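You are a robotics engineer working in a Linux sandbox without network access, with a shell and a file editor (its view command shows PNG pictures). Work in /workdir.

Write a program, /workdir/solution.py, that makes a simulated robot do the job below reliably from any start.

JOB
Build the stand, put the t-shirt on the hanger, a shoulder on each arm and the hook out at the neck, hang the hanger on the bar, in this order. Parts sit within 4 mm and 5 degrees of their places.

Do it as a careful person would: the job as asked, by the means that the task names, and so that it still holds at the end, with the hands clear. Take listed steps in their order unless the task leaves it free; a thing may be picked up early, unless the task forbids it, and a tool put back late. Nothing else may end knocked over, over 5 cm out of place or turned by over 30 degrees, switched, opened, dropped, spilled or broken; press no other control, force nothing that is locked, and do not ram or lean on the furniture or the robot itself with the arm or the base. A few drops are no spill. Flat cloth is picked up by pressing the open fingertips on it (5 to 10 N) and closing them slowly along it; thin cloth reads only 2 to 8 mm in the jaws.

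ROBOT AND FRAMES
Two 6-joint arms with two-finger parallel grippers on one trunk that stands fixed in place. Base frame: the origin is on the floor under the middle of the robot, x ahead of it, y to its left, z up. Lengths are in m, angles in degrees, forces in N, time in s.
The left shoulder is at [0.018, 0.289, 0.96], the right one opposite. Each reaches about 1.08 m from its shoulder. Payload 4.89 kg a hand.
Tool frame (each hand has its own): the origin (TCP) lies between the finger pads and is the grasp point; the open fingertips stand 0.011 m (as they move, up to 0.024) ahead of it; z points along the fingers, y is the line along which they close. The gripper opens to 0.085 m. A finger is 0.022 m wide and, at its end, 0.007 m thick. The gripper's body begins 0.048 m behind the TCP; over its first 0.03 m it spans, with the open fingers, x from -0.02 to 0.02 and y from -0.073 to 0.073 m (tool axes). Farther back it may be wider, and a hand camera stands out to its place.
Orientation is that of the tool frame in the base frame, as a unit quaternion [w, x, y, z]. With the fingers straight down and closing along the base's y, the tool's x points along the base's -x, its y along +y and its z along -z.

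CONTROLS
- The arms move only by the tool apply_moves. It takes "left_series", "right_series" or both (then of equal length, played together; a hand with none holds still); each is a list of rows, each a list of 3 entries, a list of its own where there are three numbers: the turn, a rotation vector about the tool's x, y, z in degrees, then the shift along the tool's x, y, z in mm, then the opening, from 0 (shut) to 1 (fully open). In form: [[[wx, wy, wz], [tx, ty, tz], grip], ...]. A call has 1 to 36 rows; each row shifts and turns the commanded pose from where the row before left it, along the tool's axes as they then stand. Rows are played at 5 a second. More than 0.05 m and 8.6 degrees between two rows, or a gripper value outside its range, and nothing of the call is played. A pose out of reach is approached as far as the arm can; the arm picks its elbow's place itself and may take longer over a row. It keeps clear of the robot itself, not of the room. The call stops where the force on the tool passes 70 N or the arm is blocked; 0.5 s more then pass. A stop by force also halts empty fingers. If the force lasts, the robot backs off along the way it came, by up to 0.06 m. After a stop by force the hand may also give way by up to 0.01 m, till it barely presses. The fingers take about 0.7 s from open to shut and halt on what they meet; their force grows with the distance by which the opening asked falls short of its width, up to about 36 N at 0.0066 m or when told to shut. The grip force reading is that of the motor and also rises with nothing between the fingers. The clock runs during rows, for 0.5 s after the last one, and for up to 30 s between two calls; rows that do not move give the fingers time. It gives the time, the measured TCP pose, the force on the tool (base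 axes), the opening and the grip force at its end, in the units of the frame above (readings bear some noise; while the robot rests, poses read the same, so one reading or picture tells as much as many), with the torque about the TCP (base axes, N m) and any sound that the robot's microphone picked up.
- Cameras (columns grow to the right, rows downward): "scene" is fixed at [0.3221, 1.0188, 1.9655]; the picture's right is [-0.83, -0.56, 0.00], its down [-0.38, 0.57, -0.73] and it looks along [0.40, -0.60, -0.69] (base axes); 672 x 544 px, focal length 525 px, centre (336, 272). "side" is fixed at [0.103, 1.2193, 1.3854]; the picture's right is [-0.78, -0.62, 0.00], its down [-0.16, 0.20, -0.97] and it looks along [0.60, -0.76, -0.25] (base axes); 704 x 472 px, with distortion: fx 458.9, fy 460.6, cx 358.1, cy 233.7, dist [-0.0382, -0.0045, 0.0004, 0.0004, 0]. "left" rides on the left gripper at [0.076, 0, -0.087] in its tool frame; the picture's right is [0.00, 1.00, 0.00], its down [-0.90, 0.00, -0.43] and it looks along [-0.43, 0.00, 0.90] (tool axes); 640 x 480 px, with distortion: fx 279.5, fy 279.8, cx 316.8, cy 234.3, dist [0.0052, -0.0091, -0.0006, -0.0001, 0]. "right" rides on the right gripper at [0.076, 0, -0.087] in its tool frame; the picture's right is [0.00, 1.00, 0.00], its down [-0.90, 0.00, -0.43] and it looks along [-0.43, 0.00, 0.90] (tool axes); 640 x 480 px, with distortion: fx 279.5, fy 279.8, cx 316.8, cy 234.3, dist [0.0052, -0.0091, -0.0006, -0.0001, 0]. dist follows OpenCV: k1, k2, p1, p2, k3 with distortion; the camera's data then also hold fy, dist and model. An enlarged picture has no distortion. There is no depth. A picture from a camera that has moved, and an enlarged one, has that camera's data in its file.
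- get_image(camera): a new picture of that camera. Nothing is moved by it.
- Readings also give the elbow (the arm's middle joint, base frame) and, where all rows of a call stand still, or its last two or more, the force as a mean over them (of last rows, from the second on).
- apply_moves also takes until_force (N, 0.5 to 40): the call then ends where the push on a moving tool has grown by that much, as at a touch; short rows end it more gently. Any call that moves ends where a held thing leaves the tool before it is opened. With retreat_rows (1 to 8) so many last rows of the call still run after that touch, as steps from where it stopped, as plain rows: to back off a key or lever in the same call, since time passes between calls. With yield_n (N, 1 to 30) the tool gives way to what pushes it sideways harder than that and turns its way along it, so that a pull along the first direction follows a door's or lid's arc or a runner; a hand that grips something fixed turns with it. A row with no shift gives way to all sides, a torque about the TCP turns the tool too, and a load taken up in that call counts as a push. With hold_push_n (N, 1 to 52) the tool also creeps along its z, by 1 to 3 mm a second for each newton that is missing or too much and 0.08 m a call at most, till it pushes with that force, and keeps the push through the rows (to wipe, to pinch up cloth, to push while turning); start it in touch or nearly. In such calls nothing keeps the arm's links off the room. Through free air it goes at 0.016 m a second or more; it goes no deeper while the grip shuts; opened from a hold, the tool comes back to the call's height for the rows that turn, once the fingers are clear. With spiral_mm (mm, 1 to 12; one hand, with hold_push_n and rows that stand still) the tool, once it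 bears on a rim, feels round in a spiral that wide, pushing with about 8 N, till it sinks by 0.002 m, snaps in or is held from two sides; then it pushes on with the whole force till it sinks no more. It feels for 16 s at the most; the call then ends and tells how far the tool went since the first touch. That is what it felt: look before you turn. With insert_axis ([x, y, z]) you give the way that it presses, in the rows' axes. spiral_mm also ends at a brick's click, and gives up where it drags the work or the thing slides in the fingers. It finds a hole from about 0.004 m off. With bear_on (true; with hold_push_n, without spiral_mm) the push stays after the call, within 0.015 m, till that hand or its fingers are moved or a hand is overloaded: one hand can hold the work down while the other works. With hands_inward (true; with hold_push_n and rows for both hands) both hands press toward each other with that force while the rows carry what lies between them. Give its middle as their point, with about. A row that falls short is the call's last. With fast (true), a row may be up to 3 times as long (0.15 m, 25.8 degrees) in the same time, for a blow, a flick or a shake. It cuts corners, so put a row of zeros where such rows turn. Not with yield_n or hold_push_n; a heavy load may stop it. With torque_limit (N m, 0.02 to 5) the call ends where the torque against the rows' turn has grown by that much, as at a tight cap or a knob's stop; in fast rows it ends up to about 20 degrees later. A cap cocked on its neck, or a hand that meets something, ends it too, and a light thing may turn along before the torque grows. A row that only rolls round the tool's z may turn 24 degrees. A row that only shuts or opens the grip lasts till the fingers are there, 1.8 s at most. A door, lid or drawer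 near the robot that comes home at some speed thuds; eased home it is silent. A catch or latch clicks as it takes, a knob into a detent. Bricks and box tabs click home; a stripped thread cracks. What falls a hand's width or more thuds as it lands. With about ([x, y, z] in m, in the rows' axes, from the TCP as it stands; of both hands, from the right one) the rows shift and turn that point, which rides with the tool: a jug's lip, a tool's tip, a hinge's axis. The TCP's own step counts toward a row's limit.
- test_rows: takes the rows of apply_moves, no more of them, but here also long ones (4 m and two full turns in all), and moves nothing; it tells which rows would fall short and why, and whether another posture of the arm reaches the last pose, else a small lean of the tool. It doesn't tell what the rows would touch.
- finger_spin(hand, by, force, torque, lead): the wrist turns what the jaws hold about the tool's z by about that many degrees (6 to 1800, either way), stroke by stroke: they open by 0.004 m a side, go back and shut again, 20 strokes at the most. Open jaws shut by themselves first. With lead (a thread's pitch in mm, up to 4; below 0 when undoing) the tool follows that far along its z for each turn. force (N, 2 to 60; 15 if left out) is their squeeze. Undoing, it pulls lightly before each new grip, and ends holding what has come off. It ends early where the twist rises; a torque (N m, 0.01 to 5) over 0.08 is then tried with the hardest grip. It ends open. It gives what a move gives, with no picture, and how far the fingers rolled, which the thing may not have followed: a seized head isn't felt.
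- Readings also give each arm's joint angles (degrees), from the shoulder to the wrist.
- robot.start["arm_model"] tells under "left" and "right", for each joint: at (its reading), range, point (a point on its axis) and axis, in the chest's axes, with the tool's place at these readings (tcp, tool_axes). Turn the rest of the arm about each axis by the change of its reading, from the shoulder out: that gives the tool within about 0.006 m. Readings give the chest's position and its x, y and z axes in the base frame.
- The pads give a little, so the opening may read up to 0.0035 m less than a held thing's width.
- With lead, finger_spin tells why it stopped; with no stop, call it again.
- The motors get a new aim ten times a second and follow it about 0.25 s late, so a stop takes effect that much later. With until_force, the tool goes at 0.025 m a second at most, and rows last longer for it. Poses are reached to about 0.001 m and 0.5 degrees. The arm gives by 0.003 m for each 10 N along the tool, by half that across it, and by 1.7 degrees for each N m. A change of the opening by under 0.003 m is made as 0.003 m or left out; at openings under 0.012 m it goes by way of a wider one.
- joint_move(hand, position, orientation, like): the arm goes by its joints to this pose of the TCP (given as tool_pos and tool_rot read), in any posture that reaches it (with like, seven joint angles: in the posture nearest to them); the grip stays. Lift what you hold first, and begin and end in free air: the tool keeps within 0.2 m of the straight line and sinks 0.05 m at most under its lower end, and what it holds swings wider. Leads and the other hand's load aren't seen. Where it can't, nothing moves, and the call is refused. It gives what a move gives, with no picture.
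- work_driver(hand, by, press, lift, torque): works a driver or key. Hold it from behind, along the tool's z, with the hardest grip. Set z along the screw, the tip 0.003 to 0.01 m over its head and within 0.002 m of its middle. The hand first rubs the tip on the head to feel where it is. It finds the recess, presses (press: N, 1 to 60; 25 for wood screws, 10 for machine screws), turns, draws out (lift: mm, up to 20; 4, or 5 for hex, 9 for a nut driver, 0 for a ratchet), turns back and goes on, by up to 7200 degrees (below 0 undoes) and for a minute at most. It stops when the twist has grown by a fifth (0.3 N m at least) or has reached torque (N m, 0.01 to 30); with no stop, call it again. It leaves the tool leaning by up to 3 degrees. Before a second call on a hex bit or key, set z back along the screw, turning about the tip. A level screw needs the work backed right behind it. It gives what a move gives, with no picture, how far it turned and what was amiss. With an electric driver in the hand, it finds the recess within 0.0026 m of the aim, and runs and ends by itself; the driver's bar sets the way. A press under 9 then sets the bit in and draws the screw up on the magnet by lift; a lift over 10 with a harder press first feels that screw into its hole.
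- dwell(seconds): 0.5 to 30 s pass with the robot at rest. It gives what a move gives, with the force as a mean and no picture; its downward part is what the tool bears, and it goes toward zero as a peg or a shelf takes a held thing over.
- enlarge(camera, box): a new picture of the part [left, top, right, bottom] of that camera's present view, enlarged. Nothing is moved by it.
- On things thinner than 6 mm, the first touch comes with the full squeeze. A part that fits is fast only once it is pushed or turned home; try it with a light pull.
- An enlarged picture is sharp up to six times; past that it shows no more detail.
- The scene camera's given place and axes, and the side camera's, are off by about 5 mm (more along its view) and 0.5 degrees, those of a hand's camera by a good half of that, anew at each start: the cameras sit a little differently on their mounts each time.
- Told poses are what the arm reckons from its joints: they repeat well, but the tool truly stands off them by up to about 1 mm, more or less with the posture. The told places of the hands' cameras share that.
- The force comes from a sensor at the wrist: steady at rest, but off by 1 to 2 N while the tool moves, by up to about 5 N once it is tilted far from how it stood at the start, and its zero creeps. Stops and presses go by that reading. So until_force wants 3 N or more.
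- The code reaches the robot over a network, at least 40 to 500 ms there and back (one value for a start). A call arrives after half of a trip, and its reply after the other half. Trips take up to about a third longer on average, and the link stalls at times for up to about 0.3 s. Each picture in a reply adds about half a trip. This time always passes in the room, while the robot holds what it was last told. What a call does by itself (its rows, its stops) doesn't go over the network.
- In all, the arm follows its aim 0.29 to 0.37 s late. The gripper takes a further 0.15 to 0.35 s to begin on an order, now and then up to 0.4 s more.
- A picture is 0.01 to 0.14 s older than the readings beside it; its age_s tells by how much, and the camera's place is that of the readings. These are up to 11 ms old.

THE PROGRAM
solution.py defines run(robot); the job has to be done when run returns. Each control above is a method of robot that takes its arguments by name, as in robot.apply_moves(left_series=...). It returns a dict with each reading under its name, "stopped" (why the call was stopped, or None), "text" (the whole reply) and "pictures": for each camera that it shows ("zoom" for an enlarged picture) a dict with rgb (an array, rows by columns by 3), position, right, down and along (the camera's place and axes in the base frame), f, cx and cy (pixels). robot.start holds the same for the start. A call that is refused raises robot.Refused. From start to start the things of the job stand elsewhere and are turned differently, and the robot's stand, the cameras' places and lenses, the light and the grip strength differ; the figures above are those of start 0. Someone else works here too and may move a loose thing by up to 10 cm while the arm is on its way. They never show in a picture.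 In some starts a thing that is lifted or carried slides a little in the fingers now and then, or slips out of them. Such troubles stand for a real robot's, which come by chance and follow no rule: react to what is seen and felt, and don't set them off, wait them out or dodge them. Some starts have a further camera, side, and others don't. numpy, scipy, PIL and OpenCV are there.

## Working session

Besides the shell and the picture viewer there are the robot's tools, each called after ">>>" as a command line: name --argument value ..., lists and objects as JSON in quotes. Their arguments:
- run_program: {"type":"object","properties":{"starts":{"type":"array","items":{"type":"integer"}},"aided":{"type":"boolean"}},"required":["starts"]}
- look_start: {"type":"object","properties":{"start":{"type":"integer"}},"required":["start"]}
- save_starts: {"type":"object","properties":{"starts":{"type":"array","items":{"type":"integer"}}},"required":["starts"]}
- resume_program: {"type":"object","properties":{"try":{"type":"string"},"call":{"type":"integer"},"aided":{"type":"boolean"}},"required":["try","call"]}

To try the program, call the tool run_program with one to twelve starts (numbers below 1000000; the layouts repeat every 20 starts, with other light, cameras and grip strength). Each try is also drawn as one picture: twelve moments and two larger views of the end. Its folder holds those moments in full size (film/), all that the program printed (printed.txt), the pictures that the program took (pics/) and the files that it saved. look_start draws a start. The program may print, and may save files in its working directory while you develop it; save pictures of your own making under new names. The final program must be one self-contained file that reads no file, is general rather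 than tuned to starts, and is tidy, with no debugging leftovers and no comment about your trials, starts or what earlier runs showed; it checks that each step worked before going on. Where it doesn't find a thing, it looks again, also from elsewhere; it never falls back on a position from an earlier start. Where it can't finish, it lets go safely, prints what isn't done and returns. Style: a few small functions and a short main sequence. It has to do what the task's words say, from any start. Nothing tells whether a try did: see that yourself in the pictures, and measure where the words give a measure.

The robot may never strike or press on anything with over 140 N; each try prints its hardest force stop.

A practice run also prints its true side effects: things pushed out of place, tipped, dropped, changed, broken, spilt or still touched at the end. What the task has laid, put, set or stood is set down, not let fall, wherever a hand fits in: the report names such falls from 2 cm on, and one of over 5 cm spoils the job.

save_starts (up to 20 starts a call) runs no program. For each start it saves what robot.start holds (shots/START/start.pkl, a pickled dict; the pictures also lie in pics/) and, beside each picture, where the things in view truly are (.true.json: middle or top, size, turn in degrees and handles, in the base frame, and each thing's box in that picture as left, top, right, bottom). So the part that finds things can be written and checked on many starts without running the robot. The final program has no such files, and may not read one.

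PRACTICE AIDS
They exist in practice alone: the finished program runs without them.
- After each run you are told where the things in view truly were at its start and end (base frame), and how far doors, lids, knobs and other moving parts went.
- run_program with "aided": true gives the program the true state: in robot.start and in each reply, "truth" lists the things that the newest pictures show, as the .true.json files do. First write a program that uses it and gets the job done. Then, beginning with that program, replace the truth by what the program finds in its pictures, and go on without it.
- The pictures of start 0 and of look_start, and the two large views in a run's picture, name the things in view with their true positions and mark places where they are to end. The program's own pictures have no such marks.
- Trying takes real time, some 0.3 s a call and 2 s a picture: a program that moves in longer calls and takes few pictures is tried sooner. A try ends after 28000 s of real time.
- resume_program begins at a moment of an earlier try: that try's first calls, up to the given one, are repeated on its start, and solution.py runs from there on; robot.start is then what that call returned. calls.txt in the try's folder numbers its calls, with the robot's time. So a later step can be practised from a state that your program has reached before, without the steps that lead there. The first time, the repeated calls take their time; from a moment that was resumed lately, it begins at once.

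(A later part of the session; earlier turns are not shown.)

```bash
cd /workdir && cat src/a_core.py src/b_kin.py src/c_cam.py src/d_plan.py
```

```text
from contextlib import contextmanager
from itertools import chain as iter_chain, product

import numpy as np
import cv2
from scipy import ndimage, optimize
from scipy.spatial.distance import cdist
from scipy.spatial.transform import Rotation

HANDS = ('left', 'right')
OTHER = {'left': 'right', 'right': 'left'}
SIDE = {'left': 1, 'right': -1}
X, Y, Z = np.eye(3)
SPAN = 0.085


class Failed(Exception):
    """A step did not work."""


def unit(v):
    return np.asarray(v, float) / np.linalg.norm(v)


def turn(axis, degrees):
    return Rotation.from_rotvec(unit(axis) * np.radians(degrees)).as_matrix()


def frame(p, R=np.eye(3)):
    T = np.eye(4)
    T[:3, :3], T[:3, 3] = R, p
    return T


def aim(p, along, camera_side):
    """Tool pose at p with the fingers along `along` and the camera toward `camera_side`."""
    z = unit(along)
    y = unit(np.cross(z, camera_side))
    return frame(p, np.column_stack([np.cross(y, z), y, z]))


def tool(p, yaw=0.0, lean=0.0, roll=0.0):
    """Tool pose: fingers down, leaned by `lean` toward the heading `yaw`, rolled about themselves."""
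    return frame(p, turn(Z, yaw) @ turn(Y, 180 - lean) @ turn(Z, roll))


def shifted(T, d):
    return frame(T[:3, 3] + d, T[:3, :3])


def heading(degrees):
    return np.array([np.cos(np.radians(degrees)), np.sin(np.radians(degrees)), 0.0])


def yaw_of(v):
    return float(np.degrees(np.arctan2(v[1], v[0])))


def wrap(degrees, period=360):
    return (degrees + period / 2) % period - period / 2


def angle_between(A, B):
    return float(np.degrees(Rotation.from_matrix(A[:3, :3].T @ B[:3, :3]).magnitude()))


def blend(A, B, s):
    w = Rotation.from_matrix(A[:3, :3].T @ B[:3, :3]).as_rotvec()
    return frame(A[:3, 3] + s * (B[:3, 3] - A[:3, 3]), A[:3, :3] @ Rotation.from_rotvec(w * s).as_matrix())


def steps_between(A, B, step, swing):
    return max(1, int(np.ceil(max(np.linalg.norm(B[:3, 3] - A[:3, 3]) / step, angle_between(A, B) / swing))))


def choose(options, rate, trouble):
    """The first option that rates well, else the best one that is possible at all."""
    best, top = None, 0
    for option in options:
        score = rate(option)
        if score >= 0.7:
            return option
        if score > top:
            best, top = option, score
    if not top:
        raise Failed(trouble)
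    return best


def retry(rig, step, times):
    for attempt in range(times - 1):
        try:
            return step(rig, attempt)
        except Failed as trouble:
            print(f'{trouble}; trying again')
    return step(rig, times - 1)


def rows_of(start, poses, grip):
    rows = []
    for k, T in enumerate(poses):
        D = np.linalg.inv(start) @ T
        rows.append([np.degrees(Rotation.from_matrix(D[:3, :3]).as_rotvec()).tolist(), (D[:3, 3] * 1000).tolist(),
                     float(grip[k] if np.ndim(grip) else grip)])
        start = T
    return rows


class Rig:
    """The robot, its last readings and what it knows of the things round it."""

    def __init__(self, robot):
        self.robot = robot
        self.now = dict(robot.start)
        self.fixed = {}
        self.loose = []
        self.held = dict.fromkeys(HANDS)
        self.sockets = {}
        self.random = np.random.default_rng(0)
        self.mounts = {h: np.zeros(3) for h in HANDS}
        self.grip = {h: (1.0 if self.now[h + '_finger_gap'] > 0.08 else 0.0 if self.now[h + '_grip_force'] > 5 else self.now[h + '_finger_gap'] / SPAN) for h in HANDS}

    def call(self, name, **args):
        reply = getattr(self.robot, name)(**args)
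        self.now.update(reply)
        return reply

    def pose(self, hand):
        w, x, y, z = self.now[hand + '_tool_rot']
        return frame(self.now[hand + '_tool_pos'], Rotation.from_quat([x, y, z, w]).as_matrix())

    def gap(self, hand):
        return self.now[hand + '_finger_gap']

    def force(self, hand):
        return np.array(self.now[hand + '_force'])

    def torque(self, hand):
        return np.array(self.now[hand + '_torque'])

    def joints(self, hand):
        return np.delete(np.array(self.now[hand + '_joint angles']), 2)

    def play(self, paths, grips=None, **options):
        """Plays equally long lists of poses; returns why it was stopped, or None."""
        self.grip.update(grips or {})
        rows = {h: rows_of(self.pose(h), path, self.grip[h]) for h, path in paths.items()}
        for h in paths:
            self.grip[h] = rows[h][-1][2]
        count = len(next(iter(rows.values())))
        for k in range(0, count, 36):
            reply = self.call('apply_moves', **{h + '_series': r[k:k + 36] for h, r in rows.items()}, **options)
            if reply['stopped']:
                return reply['stopped']
        return None

    def move(self, step=0.04, swing=8.0, rest=0, grips=None, options=None, **goals):
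        """Straight moves through one pose or a list of poses for each hand named."""
        goals = {h: (g if isinstance(g, list) else [g]) for h, g in goals.items()}
        at = {h: self.pose(h) for h in goals}
        paths = {h: [] for h in goals}
        for k in range(len(next(iter(goals.values())))):
            n = max(steps_between(at[h], goals[h][k], step, swing) for h in goals)
            for h in goals:
                paths[h] += [blend(at[h], goals[h][k], (i + 1) / n) for i in range(n)]
                at[h] = goals[h][k]
        for h in goals:
            paths[h] += [at[h]] * rest
        return self.play(paths, grips, **(options or {}))

    def go(self, hand, goal, **args):
        return self.move(**{hand: goal}, **args)

    def jaws(self, hand, opening, rows=3):
        self.play({hand: [self.pose(hand)] * rows}, {hand: opening})
        return self.gap(hand)

    def picture(self, camera, box=None):
        """A picture, with the camera's place corrected and a mask of what the robot doesn't hide."""
        if box is None:
            pic = self.call('get_image', camera=camera)['pictures'][camera]
        else:
            pic = self.call('enlarge', camera=camera, box=[int(v) for v in box])['pictures']['zoom']
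        pic = {key: np.array(value) if isinstance(value, list) else value for key, value in pic.items()}
        balls = [arm_balls(h, self.joints(h), self.gap(h), NOTHING) for h in HANDS if h != camera]
        if camera in HANDS:
            pic['position'] = pic['position'] + self.pose(camera)[:3, :3] @ self.mounts[camera]
            balls.append(carried(self.pose(camera), np.vstack([HAND_BALLS[[2, 5, 6, 7]], finger_balls(self.gap(camera))])))
        return dict(pic, clear=clear_of(pic, np.vstack(balls)))


# ---------------------------------------------------------------- the arms

SHOULDER = np.array([0.06, 0.42, 0.96])
UPPER, FORE, OFFSET, WRIST, HAND_LENGTH = 0.425, 0.392, 0.134, 0.1, 0.242
TOOL_AT_ZERO = np.array([[-1.0, 0, 0], [0, 0, -1], [0, -1, 0]])
LIMITS = np.array([[-170, 170], [-95, 112], [2, 164], [-66, 273], [-170, 170], [-175, 175]], float)
MIRROR = np.diag([1.0, -1, 1, 1])


def rot(k, degrees):
    c, s = np.cos(np.radians(degrees)), np.sin(np.radians(degrees))
    i, j = (k + 1) % 3, (k + 2) % 3
    R = np.eye(3)
    R[i, i], R[i, j], R[j, i], R[j, j] = c, -s, s, c
    return R


def links(hand, q):
    """Tool pose and the corner points of the arm for six joint angles."""
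    R1 = rot(2, -q[0])
    R2 = R1 @ rot(1, q[1])
    R3 = R2 @ rot(1, q[2])
    R4 = R3 @ rot(1, -q[3])
    R = R4 @ rot(0, q[4]) @ rot(1, q[5]) @ TOOL_AT_ZERO
    out = R1[:, 1]
    elbow = SHOULDER + UPPER * R2[:, 2]
    fore = elbow + FORE * R3[:, 2]
    knee = fore - OFFSET * out
    wrist = knee + WRIST * R4[:, 0]
    T = frame(wrist + HAND_LENGTH * R[:, 2], R)
    points = np.array([SHOULDER - 0.138 * out, elbow - 0.138 * out, elbow - 0.007 * out, fore - 0.007 * out, knee, wrist])
    return (T, points) if hand == 'left' else (MIRROR @ T @ MIRROR, points * [1, -1, 1])


def joints_for(hand, T, flip=1):
    """Joint angles that reach T with the elbow up, or None; `flip` picks the wrist's side."""
    T = T if hand == 'left' else MIRROR @ T @ MIRROR
    w = T[:3, 3] - HAND_LENGTH * T[:3, 2] - SHOULDER
    radius = np.hypot(w[0], w[1])
    if radius < OFFSET + 0.01:
        return None
    swing = np.degrees(np.arctan2(w[1], w[0]) + np.arcsin(OFFSET / radius))
    R1 = rot(2, -swing)
    w, R = R1 @ w, R1 @ T[:3, :3] @ TOOL_AT_ZERO.T
    q5 = flip * np.degrees(np.arccos(np.clip(R[1, 1], -1, 1)))
    pitch = np.arctan2(flip * R[0, 1], flip * R[2, 1])
    q6 = np.degrees(np.arctan2(flip * R[1, 0], -flip * R[1, 2]))
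    x, z = w[0] - WRIST * np.cos(pitch), w[2] + WRIST * np.sin(pitch)
    c = (x * x + z * z - UPPER ** 2 - FORE ** 2) / (2 * UPPER * FORE)
    if abs(c) > 1:
        return None
    q3 = np.arccos(c)
    q2 = np.arctan2(x, z) - np.arctan2(FORE * np.sin(q3), UPPER + FORE * np.cos(q3))
    q4 = wrap(np.degrees(q2 + q3 - pitch) - 103.5) + 103.5
    return np.array([-swing, np.degrees(q2), np.degrees(q3), q4, q5, q6])


def slack(q):
    """How far, in degrees, a posture is from the joints' ends, the stretched elbow and lined-up axes."""
    if q is None:
        return -100.0
    ahead = np.sin(np.radians([q[1], q[1] + q[2], 90 + q[1] + q[2] - q[3]])) @ [UPPER, FORE, WRIST]
    return float(min(*(q - LIMITS[:, 0]), *(LIMITS[:, 1] - q), q[2] - 12, abs(q[4]) - 15, 165 - abs(q[4]), 400 * (ahead - 0.08)))


# ---------------------------------------------------------------- cameras

LENS = np.array([0.076, 0.0, -0.087])


def axes_of(pic):
    return np.array([pic['right'], pic['down'], pic['along']], float)


def lens_of(pic):
    K = np.array([[pic['f'], 0, pic['cx']], [0, pic.get('fy', pic['f']), pic['cy']], [0, 0, 1.0]])
    return K, np.array(pic.get('dist', np.zeros(5)), float)


def project(pic, points):
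    """Pixel coordinates (pixel centres at whole numbers) of points in the base frame."""
    c = (np.asarray(points, float) - pic['position']) @ axes_of(pic).T
    K, (k1, k2, p1, p2, k3) = lens_of(pic)
    depth = np.maximum(c[..., 2], 1e-4)
    x, y = c[..., 0] / depth, c[..., 1] / depth
    r2 = np.minimum(x * x + y * y, 3.0)
    gain = 1 + r2 * (k1 + r2 * (k2 + r2 * k3))
    u = x * gain + 2 * p1 * x * y + p2 * (r2 + 2 * x * x)
    v = y * gain + p1 * (r2 + 2 * y * y) + 2 * p2 * x * y
    return np.stack([K[0, 0] * u + K[0, 2], K[1, 1] * v + K[1, 2]], -1) - 0.5


def rays(pic, pixels):
    pixels = np.asarray(pixels, float)
    flat = cv2.undistortPoints(pixels.reshape(-1, 1, 2) + 0.5, *lens_of(pic)).reshape(-1, 2)
    d = np.column_stack([flat, np.ones(len(flat))]) @ axes_of(pic)
    return (d / np.linalg.norm(d, axis=1, keepdims=True)).reshape(pixels.shape[:-1] + (3,))


def on_level(pic, pixels, z):
    d = rays(pic, pixels)
    return pic['position'] + d * ((z - pic['position'][2]) / d[..., 2:])


def camera_at(rig, hand, T):
    R = T[:3, :3]
    return dict(rig.robot.start['pictures'][hand], position=T[:3, 3] + R @ LENS, right=R @ Y,
                down=R @ [-0.903, 0, -0.43], along=R @ [-0.43, 0, 0.903])


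def in_view(pic, point):
    """Whether a hand camera shows a point, and not behind the gripper's body."""
    u, v = project(pic, point)
    return bool(25 < u < 615 and 25 < v < 350)


def zoom_on(rig, camera, point, size):
    """Enlarged picture of a field `size` metres wide round a point."""
    pic = camera_at(rig, camera, rig.pose(camera)) if camera in HANDS else rig.robot.start['pictures'][camera]
    full = np.array(pic['rgb'].shape[1::-1])
    half = full / 2 * np.clip(size * pic['f'] / np.linalg.norm(point - pic['position']) / full[0], 1 / 6, 1)
    middle = np.clip(project(pic, point), half, full - half)
    return rig.picture(camera, np.round(np.r_[middle - half, middle + half]))


def sighting(target, distance, yaw, lean, roll=0, off=5):
    """Tool pose whose camera sees a target along a heading and lean, `off` degrees aside of the fingers' line."""
    R = tool(target, yaw, lean, roll)[:3, :3]
    return frame(target - distance * R[:, 2] - R @ turn(Y, off) @ LENS, R @ turn(Y, off))


def clear_of(pic, balls):
    """1 where none of the balls covers the picture."""
    mask = np.ones(pic['rgb'].shape[:2], np.float32)
    for ball in balls:
        towards = ball[:3] - pic['position']
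        if towards @ pic['along'] > ball[3]:
            rim = project(pic, ball[:3] + (ball[3] + 0.003) * spokes(towards, 12))
            cv2.fillConvexPoly(mask, np.clip(rim, -9999, 9999).astype(np.int32), 0)
    return mask


# ---------------------------------------------------------------- keeping clear

TABLE = 0.72
ARM_BALLS = ((0, 1, 7, 0.06), (1, 2, 2, 0.065), (2, 3, 8, 0.045), (3, 4, 3, 0.078), (4, 5, 3, 0.055))
HAND_BALLS = np.array([[0, 0, -0.19, 0.045], [0, 0, -0.145, 0.045], [0, 0, -0.105, 0.04], [0.081, 0, -0.098, 0.033],
                       [0.05, 0, -0.125, 0.03], [0, 0, -0.068, 0.022], [0, 0.036, -0.07, 0.024], [0, -0.036, -0.07, 0.024],
                       [0, 0.058, -0.068, 0.016], [0, -0.058, -0.068, 0.016], [-0.034, 0, -0.098, 0.027]])
TRUNK = np.array([[0, y, z, 0.17] for y in (-0.2, 0, 0.2) for z in (0.75, 0.9)])
NOTHING = np.zeros((0, 4))


def chain(a, b, radius, count=None):
    """Balls (x, y, z, radius) along a line."""
    count = count or int(np.linalg.norm(np.subtract(b, a)) / 0.015) + 2
    return np.column_stack([np.linspace(a, b, count), np.full(count, radius)])


def carried(T, balls):
    return np.column_stack([balls[:, :3] @ T[:3, :3].T + T[:3, 3], balls[:, 3]])


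def finger_balls(gap):
    return np.array([[0, s * (gap / 2 + y), z, r] for s in (1, -1)
                     for y, z, r in ((0.003, 0.008, 0.011), (0.005, -0.012, 0.012), (0.015, -0.038, 0.016))])


def arm_balls(hand, q, gap, load):
    T, p = links(hand, q)
    own = carried(T, np.vstack([HAND_BALLS, finger_balls(gap), load]))
    return np.vstack([chain(p[a], p[b], r, n) for a, b, n, r in ARM_BALLS] + [own])


def distances(balls, others):
    """For each ball, the free distance to the nearest of the others."""
    if not len(others):
        return np.ones(len(balls))
    return (cdist(balls[:, :3], others[:, :3]) - others[:, 3]).min(1) - balls[:, 3]


def load_of(rig, hand):
    return rig.held[hand].balls() if rig.held[hand] else NOTHING


def outward(hand, point):
    """The heading from a shoulder to a point."""
    return yaw_of(point - SHOULDER * [1, SIDE[hand], 1])


class Room:
    """What one arm has to keep clear of: the table, the things on it and the other arm."""

    def __init__(self, rig, hand, gap=None, load=None, beside=None, without=()):
        other = OTHER[hand]
        self.hand = hand
        self.gap = rig.gap(hand) if gap is None else gap
        self.load = load_of(rig, hand) if load is None else load
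        self.things = np.vstack([NOTHING] + [balls for name, balls in rig.fixed.items() if name not in without]
                                + [part.balls() for part in rig.loose if part not in without])
        self.arm = arm_balls(other, rig.joints(other), rig.gap(other), load_of(rig, other)) if beside is None else beside

    def clearances(self, q):
        balls = arm_balls(self.hand, q, self.gap, self.load)
        return np.array([balls[:, 2] - balls[:, 3] - TABLE, distances(balls, self.things), distances(balls, self.arm),
                         np.r_[np.ones(12), distances(balls[12:], TRUNK)]])

    def ease(self, *poses):
        """1 where all poses are reached with room to spare, below 0 where one is not reached or collides."""
        worst = 1.0
        for T in poses:
            q = joints_for(self.hand, T)
            worst = min(worst, slack(q) / 15)
            if worst < 0:
                break
            worst = min(worst, (self.clearances(q).min(1) / [0.003, 0.005, 0.008, 0.03]).min())
        return worst


def route(room, start, goal):
    """Joint angles along a free way between two postures."""
    need = np.minimum(np.array([[0.11], [0.035], [0.05], [0.04]]), np.minimum(room.clearances(start), room.clearances(goal)))
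    need -= np.clip(need / 4, 0.002, 0.01)
    least = min(slack(start), slack(goal), 1) - 1

    def between(a, b):
        return np.linspace(a, b, int(np.abs(b - a).max() / 1.5) + 2)[1:]

    def free(a, b):
        way = between(a, b)
        return all(slack(q) > least and (room.clearances(q) > need).all() for q in np.vstack([way[::-6], way]))

    random = np.random.default_rng(0)
    low, high = LIMITS[:, 0] + 5, LIMITS[:, 1] - 5
    low[2], low[4], high[4] = 15, 25, 155
    trees = [[start]], [[goal]]
    for attempt in range(1500):
        mine, theirs = trees[attempt % 2], trees[1 - attempt % 2]
        branch = mine[random.integers(len(mine)) if attempt > 200 else 0]
        if attempt:
            via = branch[-1] + random.uniform(0, 0.7) * (theirs[0][0] - branch[-1])
            via = np.clip(via + random.normal(size=6) * min(4 + attempt / 6, 25), low, high)
            if not free(branch[-1], via):
                continue
            branch = branch + [via]
            mine.append(branch)
        for meeting in sorted(theirs, key=lambda b: np.abs(b[-1] - branch[-1]).sum())[:2]:
            if free(branch[-1], meeting[-1]):
                corners = (branch + meeting[::-1])[::-1 if attempt % 2 else 1]
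                return np.vstack([between(a, b) for a, b in zip(corners, corners[1:])])
    raise Failed(f'the {room.hand} arm has no free way')


def travel(rig, hand, goal, opening=None, rest=0):
    """Brings a hand to a pose by a way that keeps clear of everything known."""
    end = joints_for(hand, goal)
    room = Room(rig, hand, gap=None if opening is None else max(rig.gap(hand), opening * SPAN))
    if slack(end) < -8 or room.clearances(end)[:3].min() < -0.03:
        raise Failed(f'the {hand} hand cannot reach {goal[:3, 3].round(2)}')
    poses = [links(hand, q)[0] for q in route(room, joints_for(hand, rig.pose(hand)), end)]
    path = [rig.pose(hand)]
    for T, following in zip(poses, poses[1:]):
        if steps_between(path[-1], following, 0.049, 8.5) > 1:
            path.append(T)
    stop = rig.go(hand, path[1:] + [goal], step=0.049, swing=8.5, rest=rest, grips=None if opening is None else {hand: opening})
    if stop or np.linalg.norm(rig.pose(hand)[:3, 3] - goal[:3, 3]) > 0.01:
        raise Failed(f'the {hand} hand did not get there: {stop}')


def park(rig, hand):
    home = tool([0.5, 0.5 * SIDE[hand], 1.12], 0, 20)
    if rig.held[hand] and rig.held[hand].kind == 'bar':
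        home = frame([0.62, 0.45 * SIDE[hand], 1.3], rig.pose(hand)[:3, :3])
    if np.linalg.norm(rig.pose(hand)[:3, 3] - home[:3, 3]) > 0.02:
        travel(rig, hand, home)
```

```bash
cd /workdir && cat src/e_parts.py src/g_find.py src/h_hold.py; cat exp/as2.py
```

```text
# ---------------------------------------------------------------- the parts

def rod(a, b, radius):
    """A cylinder; plain numbers stand for heights on the part's own axis."""
    return (a * Z if np.isscalar(a) else np.array(a, float)), (b * Z if np.isscalar(b) else np.array(b, float)), radius


def lying(radius, tilt=90):
    return frame([0, 0, radius], turn(Y, tilt))


# The hanger's wire as (x, z) from the middle of its stem; the hook opens toward x.
HANGER_ARM = [(0, -0.011), (0.048, -0.037), (0.17, -0.087), (0.18, -0.094), (0.183, -0.104), (0.179, -0.115), (0.168, -0.1215)]
HANGER_HOOK = [(0, -0.011), (0, 0.01), (-0.022, 0.042), (-0.0235, 0.054), (-0.018, 0.067), (-0.007, 0.074), (0.005, 0.074),
               (0.016, 0.068), (0.022, 0.056), (0.022, 0.046)]
HANGER_LINES = [[(x, -0.1215) for x in (-0.168, -0.056, 0.056, 0.168)], HANGER_ARM, [(-x, z) for x, z in HANGER_ARM], HANGER_HOOK]

# A part's own frame has its origin in the face that goes on first and z up, as it sits in the stand.
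SOLIDS = {
    'tube': [rod(0, 0.335, 0.008)],
    'joiner': [rod(0, 0.076, 0.0125)],
    'hook': [rod(0, 0.014, 0.0135), rod([0.013, 0, 0.004], [0.047, 0, 0.004], 0.0038),
             rod([0.047, 0, 0.004], [0.06, 0, 0.02], 0.0038)],
    'head': [rod(0, 0.043, 0.0125), rod(0.043, 0.072, 0.004)],
    'bar': [rod([-0.186, 0, 0.008], [0.186, 0, 0.008], 0.008), rod([-0.2, 0, 0], [-0.2, 0, 0.016], 0.0135),
            rod([0.2, 0, 0], [0.2, 0, 0.016], 0.0135)],
    'knob': [rod(0, 0.015, 0.0104), rod(0.015, 0.024, 0.0119), rod(0.024, 0.028, 0.0095), rod(0.028, 0.0312, 0.0052)],
    'hanger': [rod([a[0], 0, a[1]], [b[0], 0, b[1]], 0.0025) for line in HANGER_LINES for a, b in zip(line, line[1:])],
}
# The edges by which a held part's first end is seen.
ENDS = {
    'tube': [rod(0.045, 0, 0.008)],
    'joiner': [rod(0.035, 0, 0.0125)],
    'hook': [rod(0.014, 0, 0.0135), rod(0, 0.014, 0.0135)],
    'head': [rod(0.042, 0, 0.0125), rod(0.0001, 0, 0.0085)],
    'bar': [rod(0.016, 0, 0.0135), rod(0, 0.016, 0.0135)],
    'knob': [rod(0.008, 0, 0.0104), rod(0.0001, 0, 0.004)],
}
RESTS = {
    'tube': [lying(0.008)],
    'bar': [np.eye(4)],
    'joiner': [np.eye(4), lying(0.0125)],
    'hook': [frame([0, 0, 0], turn(Y, 2)), frame([0, 0, 0.0135], turn(X, 90)), frame([0, 0, 0.0135], turn(X, -90)),
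             frame([0, 0, 0.018], turn(Y, -8) @ turn(X, 180))],
    'head': [np.eye(4), lying(0.0125)],
    'knob': [lying(0.0104, 85), np.eye(4)],
}
COLOUR = {'joiner': 'black', 'hook': 'pink', 'head': 'white', 'knob': 'pink'}


def placed(T, points):
    return np.asarray(points) @ T[:3, :3].T + T[:3, 3]


def spokes(axis, count):
    u = unit(np.cross(axis, X if abs(unit(axis)[0]) < 0.9 else Y))
    angles = np.linspace(0, 2 * np.pi, count, endpoint=False)[:, None]
    return np.cos(angles) * u + np.sin(angles) * np.cross(unit(axis), u)


def middle_of(kind, T):
    a, b, _ = SOLIDS[kind][0]
    return placed(T, (a + b) / 2)


class Part:
    """A part with its pose: in the base frame where it lies, in the tool frame while it is held."""

    def __init__(self, kind, pose, score=1.0):
        self.kind, self.pose, self.score = kind, pose, score
        self.middle = middle_of(kind, pose)

    def balls(self):
        return carried(self.pose, np.vstack([chain(a, b, r) for a, b, r in SOLIDS[self.kind]]))


# ---------------------------------------------------------------- finding things

SOCKET_TOP, RACK_HEIGHT, HANGER_HEIGHT = 0.782, 0.746, 0.7425
LONG = ('tube', 'bar')
BASE_FIGURE = [((-0.2, 0), (0.2, 0), 0.036), ((-0.2, -0.11), (-0.2, 0.11), 0.036), ((0.2, -0.11), (0.2, 0.11), 0.036)]
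PAD_EDGE = np.array([(-10.5, 42.6, -25), (-10.5, 42.6, 9.5), (10.5, 42.6, 9.5), (10.5, 50, 9.5), (10.5, 50, -28), (10.5, 42.6, -28)]) / 1000
OPEN_PADS = [rod(a, b, 0) for line in (PAD_EDGE, PAD_EDGE * [1, -1, 1]) for a, b in zip(line, line[1:])]


def look_at(rig, hand, target, size, views):
    """Goes to the first of the views (arguments of `sighting`) that is reached and unobstructed; takes a picture."""
    room = Room(rig, hand, gap=None if rig.held[hand] else SPAN)
    blockers = np.vstack([room.arm, room.things])

    def rate(T):
        if slack(q := joints_for(hand, T)) < 0:
            return 0
        eye = placed(T, LENS)
        sight = chain(eye, target + 0.06 * unit(eye - target), 0.003)
        return min(room.ease(T), room.clearances(q)[1:3].min() / 0.05, distances(sight, blockers).min() / 0.01)

    T = choose((sighting(target, *view) for view in views), rate, f'the {hand} camera has no view of {target.round(2)}')
    travel(rig, hand, T, None if rig.held[hand] else 1)
    return zoom_on(rig, hand, target, size)


def from_above(hand, target, distance):
    return [(distance, outward(hand, target) + yaw, lean, 0, off)
            for lean, off in ((0, 5), (12, 5), (25, 10), (38, 10), (50, 15)) for yaw in (0, 30, -30, 60, -60)]


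def overview(rig, shift):
    pics = []
    park(rig, 'right')
    for hand in HANDS:
        for y in (0.12, 0.42) * (not rig.held[hand]):
            travel(rig, hand, tool(np.array([0.66, SIDE[hand] * y, 1.1]) + shift), 1)
            pics.append(rig.picture(hand))
        park(rig, hand)
    return pics


def distinct(parts):
    kept = []
    for part in sorted(parts, key=lambda p: -p.score):
        if all(np.linalg.norm(part.middle - other.middle) > 0.03 for other in kept):
            kept.append(part)
    return kept


def is_eye(part, others):
    """Whether what looks like a joiner is one of the bar's dark eyes."""
    eyes = [placed(other.pose, x * X) for other in others if other.kind == 'bar' for x in (-0.2, 0.2)]
    return part.kind == 'joiner' and any(np.linalg.norm((part.middle - eye)[:2]) < 0.06 for eye in eyes)


def raise_post(rig, hand, top):
    foot = rig.sockets[hand]
    rig.fixed[hand] = chain([*foot[:2], TABLE], [*foot[:2], top], 0.016 + 0.02 * (top - SOCKET_TOP))


def note_base(rig, view):
    score, T = view.peak(*view.figure('white', BASE_FIGURE, range(20, 162, 2)))
    if score < 0.45:
        raise Failed('the base is not in sight')
    rig.fixed['base'] = carried(T, np.vstack([chain([*a, -0.012], [*b, -0.012], 0.017) for a, b, _ in BASE_FIGURE]))
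    for hand in HANDS:
        socket = placed(T, [0.2 * SIDE[hand], 0, SOCKET_TOP - T[2, 3]])
        if hand not in rig.sockets or np.linalg.norm(socket - rig.sockets[hand]) > 0.015:
            rig.sockets[hand] = socket
        raise_post(rig, hand, rig.fixed[hand][-1, 2] if hand in rig.fixed else SOCKET_TOP)


def note_hanger(rig, view):
    strokes = [((a[0], -a[2] - 0.03), (b[0], -b[2] - 0.03), 0.004) for a, b, _ in SOLIDS['hanger']]
    score, T = view.peak(*view.figure('pink', strokes, range(0, 360, 3)))
    if score > 0.12:
        rig.loose.append(Part('hanger', T @ frame(-0.03 * Y, turn(X, 90)), score))


def survey(rig, attempt=0):
    """Looks over the table, from elsewhere at each attempt, and notes what lies where."""
    pics = overview(rig, ([0, 0, 0], [-0.08, -0.1, 0.03], [0.02, 0.1, -0.03])[attempt % 3])
    view = TopView(pics, [0.8, 0, 0.732], (0.45, 0.9), 0.003)
    note_base(rig, view)
    heap = view.point(9 * np.argwhere(ndimage.minimum_filter(view.share['cloth'], 21)[::9, ::9] > 0.6)[:, ::-1])
    rig.fixed['shirt'] = np.column_stack([heap, np.full(len(heap), 0.04)])
    small = [part for pic in pics for part in small_parts(TopView([pic], [*pic['position'][:2], 0.735] + 0.1 * X, (0.3, 0.36), 0.0012))]
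    long = [part for pic in pics for part in rods(TopView([pic], [*pic['position'][:2], RACK_HEIGHT] + 0.2 * X, (0.45, 0.45), 0.003))]
    rig.loose = distinct(long + [part for part in small if not is_eye(part, long)])
    note_hanger(rig, TopView(pics, [0.9, 0, HANGER_HEIGHT], (0.4, 0.9), 0.003))
    behind = max([rig.sockets['right'][0] + 0.13] + [part.balls()[:, 0].max() for part in long])
    rig.fixed['sheet'] = np.vstack([chain([behind + x, -0.8, z], [behind + x, 0, z], 0.06, 17) for x, z in ((0.085, 0.77), (0.13, 0.86), (0.18, 0.95))])


def parts_round(rig, pic, spot, reach):
    found = []
    for part in small_parts(TopView([pic], [*spot[:2], 0.735], (reach, reach), reach / 200)):
        if part.kind == 'joiner' and part.pose[2, 2] > 0.9:
            score, pose = edge_fit(pic, part.pose, [rod(0.06, 0.076, 0.0125)], [0.012 * X, 0.012 * Y])
            part = Part('joiner', pose, score - 0.06)
        if part.score > 0.66 and not is_eye(part, rig.loose):
            found.append(part)
    return found


def inspect(rig, hand, part):
    """Looks at a loose part from close by and notes what lies there now; returns the parts of its kind."""
    spot = part.middle
    if part.kind in LONG:
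        yaw = wrap(yaw_of(part.pose[:3, 2 if part.kind == 'tube' else 0]), 180)
        views = [(0.36, yaw, lean, roll, 12) for lean in (0, 10, 20, 30) for roll in (90, -90)]
        found = rods(TopView([look_at(rig, hand, spot, 0.9, views)], [*spot[:2], RACK_HEIGHT], (0.33, 0.33), 0.002))
    else:
        across = sorted((wrap(yaw_of(part.pose[:3, 0]) + side - outward(hand, spot)) for side in (90, -90)), key=abs)
        views = [(0.22, outward(hand, spot) + yaw, 35, yaw, 5) for yaw in across if part.kind == 'hook']
        found = parts_round(rig, look_at(rig, hand, spot, 0.18, views + from_above(hand, spot, 0.22)), spot, 0.1)
        if all(p.kind != part.kind for p in found):
            found = parts_round(rig, rig.picture(hand), spot, 0.18)
    rig.loose = found + [p for p in rig.loose if p is not part and
                         all(np.linalg.norm(p.middle - q.middle) > (0.09 if p.kind in LONG and q.kind in LONG else 0.04) for q in found)]
    return [p for p in found if p.kind == part.kind]


def calibrate(rig, hand):
    """Finds how the hand's camera sits on its mount, from where it sees the open fingertips."""
    rig.jaws(hand, 1, 1)
    T = rig.pose(hand)
    _, seen = edge_fit(zoom_on(rig, hand, T[:3, 3], 0.16), T, OPEN_PADS, 0.011 * T[:3, :3].T, trust=0)
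    rig.mounts[hand] += (T - seen)[:3, 3] @ T[:3, :3]


def crossing(pics, points):
    """The point nearest to the lines of sight from each picture's camera through its point."""
    across = [np.eye(3) - np.outer(d, d) for d in (unit(p - pic['position']) for pic, p in zip(pics, points))]
    return np.linalg.solve(sum(across), sum(a @ p for a, p in zip(across, points)))


def locate(pics, T, solids, play, name):
    """Fits a round thing, within +-play of T, in one or two pictures; returns the pose on which they agree."""
    sights = [unit(T[:3, 3] - pic['position']) for pic in pics]
    first = edge_fit(pics[0], T, solids, np.diag(play), [5 * sights[0]], 0.12)[1]
    if len(pics) == 1:
        score, found = edge_fit(pics[0], first, solids, [*0.002 * spokes(sights[0], 4)[:2], 0.006 * sights[0]], [2 * sights[0]])
    else:
        ray = first[:3, 3] - pics[0]['position']
        ray /= np.linalg.norm(ray / play)
        T = frame(first[:3, 3] + ray * (ray / play @ ((T - first)[:3, 3] / play)), T[:3, :3])
        second = edge_fit(pics[1], T, solids, [1.2 * ray, 0.003 * unit(np.cross(*sights))], [5 * sights[1]], 0.12)[1]
        T = frame(crossing(pics, [first[:3, 3], second[:3, 3]]), T[:3, :3])
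        scores, fine = zip(*(edge_fit(pic, T, solids, 0.004 * spokes(sight, 4)[:2], [5 * sight]) for pic, sight in zip(pics, sights)))
        sideways = np.array([unit(np.cross(sight, T[:3, 2])) for sight in sights])
        lean = np.linalg.solve(sideways.T @ sideways + 0.6 * np.eye(3), sum(s * (s @ P[:3, 2]) for s, P in zip(sideways, fine)))
        score = min(scores)
        found = frame(crossing(pics, [P[:3, 3] for P in fine]), Rotation.from_rotvec(np.cross(T[:3, 2], lean)).as_matrix() @ T[:3, :3])
    if score < 0.42:
        raise Failed(f'the {name} is not seen where it should be')
    return found


# ---------------------------------------------------------------- picking, passing and setting down

WIDTH = {'tube': 0.016, 'joiner': 0.025, 'hook': 0.027, 'head': 0.025, 'bar': 0.016, 'knob': 0.025, 'hanger': 0.005}
ROUND = ('tube', 'joiner', 'head', 'knob')
MEETING_PLACE = np.array([0.66, 0, 1.12])


def grip(point, yaw, lean, roll=0, short=0.004):
    """A tool pose in a part's frame, with the pads' middle a little short of a point."""
    G = tool(point, yaw, lean, roll)
    return shifted(G, -short * G[:3, 2])


def side_grips(kind, hand):
    """Grips from the side, as they are needed high on a post."""
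    if kind == 'tube':
        return [grip(s * Z, 0, lean, roll) for lean, roll in ((60, 0), (75, 0), (90, 0), (75, 180), (90, 180))
                for s in (0.125, 0.145, 0.11, 0.165, 0.185, 0.205, 0.225)]
    if kind == 'hook':
        return [grip([0.033, 0, 0.004], -SIDE[hand] * yaw, 90, -90 * SIDE[hand]) for yaw in (90, 100, 80)]
    if kind == 'bar':
        return [grip([0.16, 0, 0.008], yaw, 90, 90) for yaw in (-100, -110, -120)]
    return [grip({'joiner': 0.055, 'head': 0.015, 'knob': 0.016}[kind] * Z, 0, lean) for lean in (90, 105, 75)]


def top_grips(kind):
    if kind == 'hook':
        return [frame(0.007 * Z, turn(X, over)) @ grip([x, 0, 0.001], yaw, lean)
                for over in (0, 180) for x in (0, 0.032) for yaw, lean in ((0, 20), (180, -20), (0, 0), (180, 0), (0, 35))]
    if kind == 'bar':
        return [grip([x, 0, 0.008], yaw, lean) for x in (0, 0.04, -0.04) for lean in (0, 20) for yaw in (0, 180)]
    return [grip({'joiner': 0.057, 'head': 0.045, 'knob': 0.02}[kind] * Z, 0, lean)
            for lean in {'tube': (), 'joiner': (40, 50), 'head': (15, 30), 'knob': (45,)}[kind]]


def likenesses(part, hand):
    """The poses in which a part looks the same."""
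    poses = [part.pose]
    if part.kind in ('tube', 'joiner'):
        poses.append(part.pose @ frame(SOLIDS[part.kind][0][1], turn(Y, 180) @ turn(Z, 180)))
    if part.kind == 'bar':
        poses.append(part.pose @ frame(0 * Z, turn(Z, 180)))
    if part.kind in ROUND and abs(part.pose[2, 2]) > 0.9:
        foot = min(poses, key=lambda T: T[2, 3])[:3, 3]
        poses = [frame(foot, turn(Z, outward(hand, foot) + yaw)) for yaw in (0, 15, -15, 30, -30, 50, -50, 70, -70, 90, -90)]
    return poses


def above_table(T):
    """A tool pose drawn back along the fingers till their tips clear the table."""
    lack = TABLE + 0.0005 - (T[2, 3] + 0.024 * T[2, 2] - 0.011 * abs(T[2, 0]) - 0.022 * abs(T[2, 1]))
    return shifted(T, max(lack, 0) * T[:3, 2] / T[2, 2])


def opening_for(kind):
    return (WIDTH[kind] + (0.014 if kind in LONG else 0.022)) / SPAN


def holds(rig, hand):
    """Whether the part is still in the hand; forgets it if not."""
    if rig.held[hand] and rig.gap(hand) < 0.003:
        rig.held[hand] = None
    return bool(rig.held[hand])


def held_pose(rig, hand):
    return rig.pose(hand) @ rig.held[hand].pose


def let_go(rig, hand, away=None):
    rig.jaws(hand, min(1, (rig.gap(hand) + 0.02) / SPAN), 2)
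    rig.held[hand] = None
    if away is not None:
        rig.go(hand, shifted(rig.pose(hand), away), step=0.025)


def close_on(rig, hand, kind, T):
    """Shuts the jaws on a part that stands at T."""
    if not 0.003 < rig.jaws(hand, 0, 1) < WIDTH[kind] + 0.004:
        let_go(rig, hand, -0.07 * rig.pose(hand)[:3, 2])
        raise Failed(f'the {hand} hand missed the {kind}')
    if kind in ROUND:
        T = T @ frame(0 * Z, turn(Z, yaw_of(rig.pose(hand)[:3, 2] @ T[:3, :3])))
    rig.held[hand] = Part(kind, np.linalg.inv(rig.pose(hand)) @ T)


def pickups(rig, part, hand):
    """(ease, part pose, grip) of the ways in which a hand can take a part where it lies."""
    room = Room(rig, hand, gap=opening_for(part.kind) * SPAN, beside=NOTHING, without=[part, 'shirt'])
    for G, P in product(side_grips(part.kind, hand) + top_grips(part.kind), likenesses(part, hand)):
        T = P @ G
        if T[2, 2] < -0.6 and abs(T[2, 1]) < 0.1:
            T = above_table(T)
            if (ease := room.ease(T, shifted(T, 0.08 * Z))) > 0:
                yield ease, P, np.linalg.inv(P) @ T


def pick(rig, hand, part, P, G):
    T = P @ G
    above = shifted(T, 0.08 * (Z - T[2, 1] * T[:3, 1]))
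    travel(rig, hand, above, opening_for(part.kind))
    if rig.go(hand, T, step=0.005, options=dict(until_force=6)) and rig.pose(hand)[2, 3] > T[2, 3] + 0.004:
        rig.go(hand, above)
        raise Failed(f'something is in the way to the {part.kind}')
    close_on(rig, hand, part.kind, P)
    rig.loose.remove(part)
    if rig.go(hand, shifted(T, 0.09 * Z), step=0.02) or not holds(rig, hand):
        raise Failed(f'the {part.kind} slipped')


def meetings(rig, giver, kind, G, wanted):
    """(ease, giver's pose, taker's pose) of the ways to pass a part held by grip G to one of the wanted grips."""
    taker = OTHER[giver]
    for G2, b, a in product(wanted, (35, 20, 50, 0), (35, 50, 20, 65) if kind in ROUND else (None,)):
        if kind == 'tube' and abs(G2[2, 3] - G[2, 3]) < 0.05:
            continue
        spin = -SIDE[taker] * b - yaw_of(G2[:3, 2])
        place = MEETING_PLACE - G2[2, 3] * Z
        over = turn(G2[:3, 2], 180 if G[2, 2] > 0.6 else 0)
        giving = frame(place, turn(Z, spin if a is None else -SIDE[giver] * a) @ over) @ G
        taking = frame(place, turn(Z, spin) @ over) @ G2
        if slack(q := joints_for(giver, giving)) > 8:
            room = Room(rig, taker, gap=0.04, beside=arm_balls(giver, q, WIDTH[kind], NOTHING))
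            if (ease := room.ease(taking, shifted(taking, -0.07 * taking[:3, 2]))) > 0:
                yield ease, giving, taking


def take_over(rig, taker, T):
    """The taker grips, at the pose T, the part that the other hand holds."""
    part = rig.held[OTHER[taker]]
    travel(rig, taker, shifted(T, -0.07 * T[:3, 2]), 0.45)
    if not holds(rig, OTHER[taker]) or rig.go(taker, T, step=0.005, options=dict(until_force=8)):
        rig.go(taker, shifted(T, -0.07 * T[:3, 2]))
        raise Failed(f'the {part.kind} is not where the {taker} hand reached for it')
    close_on(rig, taker, part.kind, rig.pose(OTHER[taker]) @ part.pose)


def hand_over(rig, giver, giving, taking):
    park(rig, OTHER[giver])
    travel(rig, giver, giving)
    take_over(rig, OTHER[giver], taking)
    let_go(rig, giver, -0.08 * giving[:3, 2])
    park(rig, giver)


def set_down(rig, hand):
    """Puts the held part on a free spot of the table that both hands reach."""
    kind, G = rig.held[hand].kind, np.linalg.inv(rig.held[hand].pose)
    park(rig, OTHER[hand])
    room = Room(rig, hand, gap=0.05, load=NOTHING)
    ahead = (rig.sockets['left'][0] + rig.sockets['right'][0]) / 2

    def rate(P):
        balls = Part(kind, P).balls()
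        free = min(distances(balls, room.things).min() / 0.06, (balls[:, 0].min() - ahead + 0.3) / 0.02)
        return min(free, room.ease(above_table(P @ G), shifted(P @ G, 0.08 * Z))) if free > 0 else 0

    spots = product(RESTS[kind], (0, 0.06, -0.06, 0.12, -0.12, 0.2, -0.2), (0.22, 0.17, 0.26), (0, 30, -30, 60, -60, 90, -90, 135, -135, 180))
    poses = (frame([ahead - back, y, TABLE], turn(Z, outward(hand, [ahead - back, y, 0]) + yaw)) @ rest for rest, y, back, yaw in spots)
    P = choose((shifted(P, (P[:3, 3] - middle_of(kind, P)) * [1, 1, 0]) for P in poses if (P @ G)[2, 2] < -0.5), rate, f'no room to set the {kind} down')
    travel(rig, hand, shifted(P @ G, 0.08 * Z))
    rig.go(hand, shifted(P @ G, 0.02 * Z), step=0.02)
    rig.go(hand, shifted(P @ G, -0.01 * Z), step=0.002, options=dict(until_force=4))
    let_go(rig, hand, 0.09 * Z)
    rig.loose.append(Part(kind, P))
NAMES={'joiner':'tube joiner','hook':'side hook','head':'post head','knob':'end knob','tube':'steel tube','bar':'top bar','hanger':'hanger'}
MID={'joiner':[0,0,.038],'hook':[.025,0,.0115],'head':[0,0,.036],'knob':[0,0,.016],'tube':[0,0,.1675],'bar':[0,0,.008],'hanger':[0,0,-.024]}
import pickle
COUNT=[0]; RIG=[]; FITS=[]
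def mm(v,d=0): return ','.join(f'{x:.{d}f}' for x in np.ravel(v)*1000)
def nearest(rig,kind,T):
    c=placed(T,MID[kind]); ts=truth(rig,NAMES[kind])
    if not ts: return 'unseen'
    t=min(ts,key=lambda t:np.linalg.norm(c-t['centre'])); return f"[{mm(c-t['centre'])}] y{t['yaw']:.0f} t{t['tilt']}"
_ef=edge_fit
def edge_fit(pic,T,solids,shifts,turns=(),trust=0.01):
    pics=[pic]; s,R=_ef(pic,T,solids,shifts,turns,trust); rig=RIG[0]; COUNT[0]+=1
    if 'DRY' not in globals(): pickle.dump(dict(pics=[{**{k:v for k,v in p.items() if k not in('rgb','clear')},'png':cv2.imencode('.jpg',p['rgb'],[1,96])[1]} for p in pics],T=T,solids=solids,shifts=shifts,turns=turns,R=R,score=s,truth=rig.now.get('truth'),
            tools=[rig.pose(h) for h in HANDS],held={h:p and (p.kind,p.pose) for h,p in rig.held.items()}),open(f'fit{COUNT[0]:03d}.pkl','wb'))
    FITS.append((f'#{COUNT[0]}:' if not FITS else '')+f'{s*100:.0f}')
    if len(solids)==4 and len(turns): note(rig,f"  hook yaw {yaw_of(R[:3,0]):.1f} want {yaw_of(T[:3,0]):.1f} {nearest(rig,'hook',R)}")
    return s,R
_note=note
def note(rig,m): _note(rig,m+' '+' '.join(FITS)); FITS.clear()
_cp=compare
def compare(rig,hand,post,joint,end,views=2):
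    m,e=_cp(rig,hand,post,joint,end,views); note(rig,f'  mouth [{mm(m-on_post(rig,post,joint.mouth),1)}] end [{mm((e-end)[:3,3],1)}] {angle_between(e,end):.1f}deg'); return m,e
_in=inspect
def inspect(rig,hand,part):
    r=_in(rig,hand,part)
    if not any(np.linalg.norm(p.middle-part.middle)<0.025 for p in r):
        note(rig,f'  not at its place: {part.kind} {nearest(rig,part.kind,part.pose)} found {len(r)}'); keep(rig,f"miss{rig.now['clock']:.0f}",zoom_on(rig,hand,part.middle,0.9 if part.kind in LONG else 0.18))
    return r
_pk=pick
def pick(rig,hand,part,P,G):
    m=f'pick {hand} {part.kind} {part.score:.2f} err {nearest(rig,part.kind,part.pose)}'
    try: _pk(rig,hand,part,P,G)
    finally: note(rig,m+f' gap {rig.gap(hand)}')
_fi=feel_in
def feel_in(place,depth=0.01,force=4):
    rig=RIG[0]; hs=[]; t0=rig.torque('left')
    def pl(o,**how):
        h=place(o,**how)
        if 'options' in how: hs.append(h)
        return h
    try: return _fi(pl,depth,force)
    finally: note(rig,f"  pecks {mm(hs,1)}"+(f" dT {rig.torque('left')-t0}" if depth==0.007 else ''))
_lg=let_go
def let_go(rig,hand,away=None):
    if rig.held[hand] and (away is None or rig.held[hand].kind=='knob'): FITS.append(f"home z {held_pose(rig,hand)[2,3]:.4f} F {rig.force(hand)}")
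    _lg(rig,hand,away)
_mo=mount
def mount(rig,hand,joint):
    _mo(rig,hand,joint)
    if 'truth' in rig.now: rig.picture('scene')
    note(rig,f'== {hand} {joint.kind} '+nearest(rig,joint.kind,frame(on_post(rig,hand,joint.seat),turn(Z,90*SIDE[hand]))))
_ca=calibrate
def calibrate(rig,hand): _ca(rig,hand); note(rig,f"cal {mm(rig.mounts[hand],1)}")
_tr=travel
def travel(rig,hand,goal,opening=None,rest=0):
    try: _tr(rig,hand,goal,opening,rest)
    except Failed:
        note(rig,f"travel {hand} to {goal[:3,3]} {joints_for(hand,goal)} at {rig.joints(hand)}: {rig.now.get('text','')[:300]!r}"); raise
def print(*a): note(RIG[0],'!! '+' '.join(map(str,a)))
_Rig=Rig
class Rig(_Rig):
    def __init__(s,robot): _Rig.__init__(s,robot); RIG[:]=[s]
    def call(s,name,**a):
        r=_Rig.call(s,name,**a)
        if r.get('stopped') and 'until_force' not in a or 'heard' in r.get('text',''): note(s,f"   stop {str(r.get('stopped'))[:110]} {[l for l in r['text'].splitlines() if 'heard' in l]}")
        return r
def assembly_test(rig):
    try: build_stand(rig)
    except Failed as e: print('GAVE UP',e)
    for h in HANDS: park(rig,h)
    rig.picture('scene'); note(rig,'end '+' '.join(f"{t['name'].split()[-1]}[{mm(t['centre'])}]y{t['yaw']:.0f}t{t['tilt']}" for t in rig.now.get('truth',[]) if t['centre'][2]>1.1 or t['name']=='rail base'))
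def run(robot): assembly_test(Rig(robot))
```

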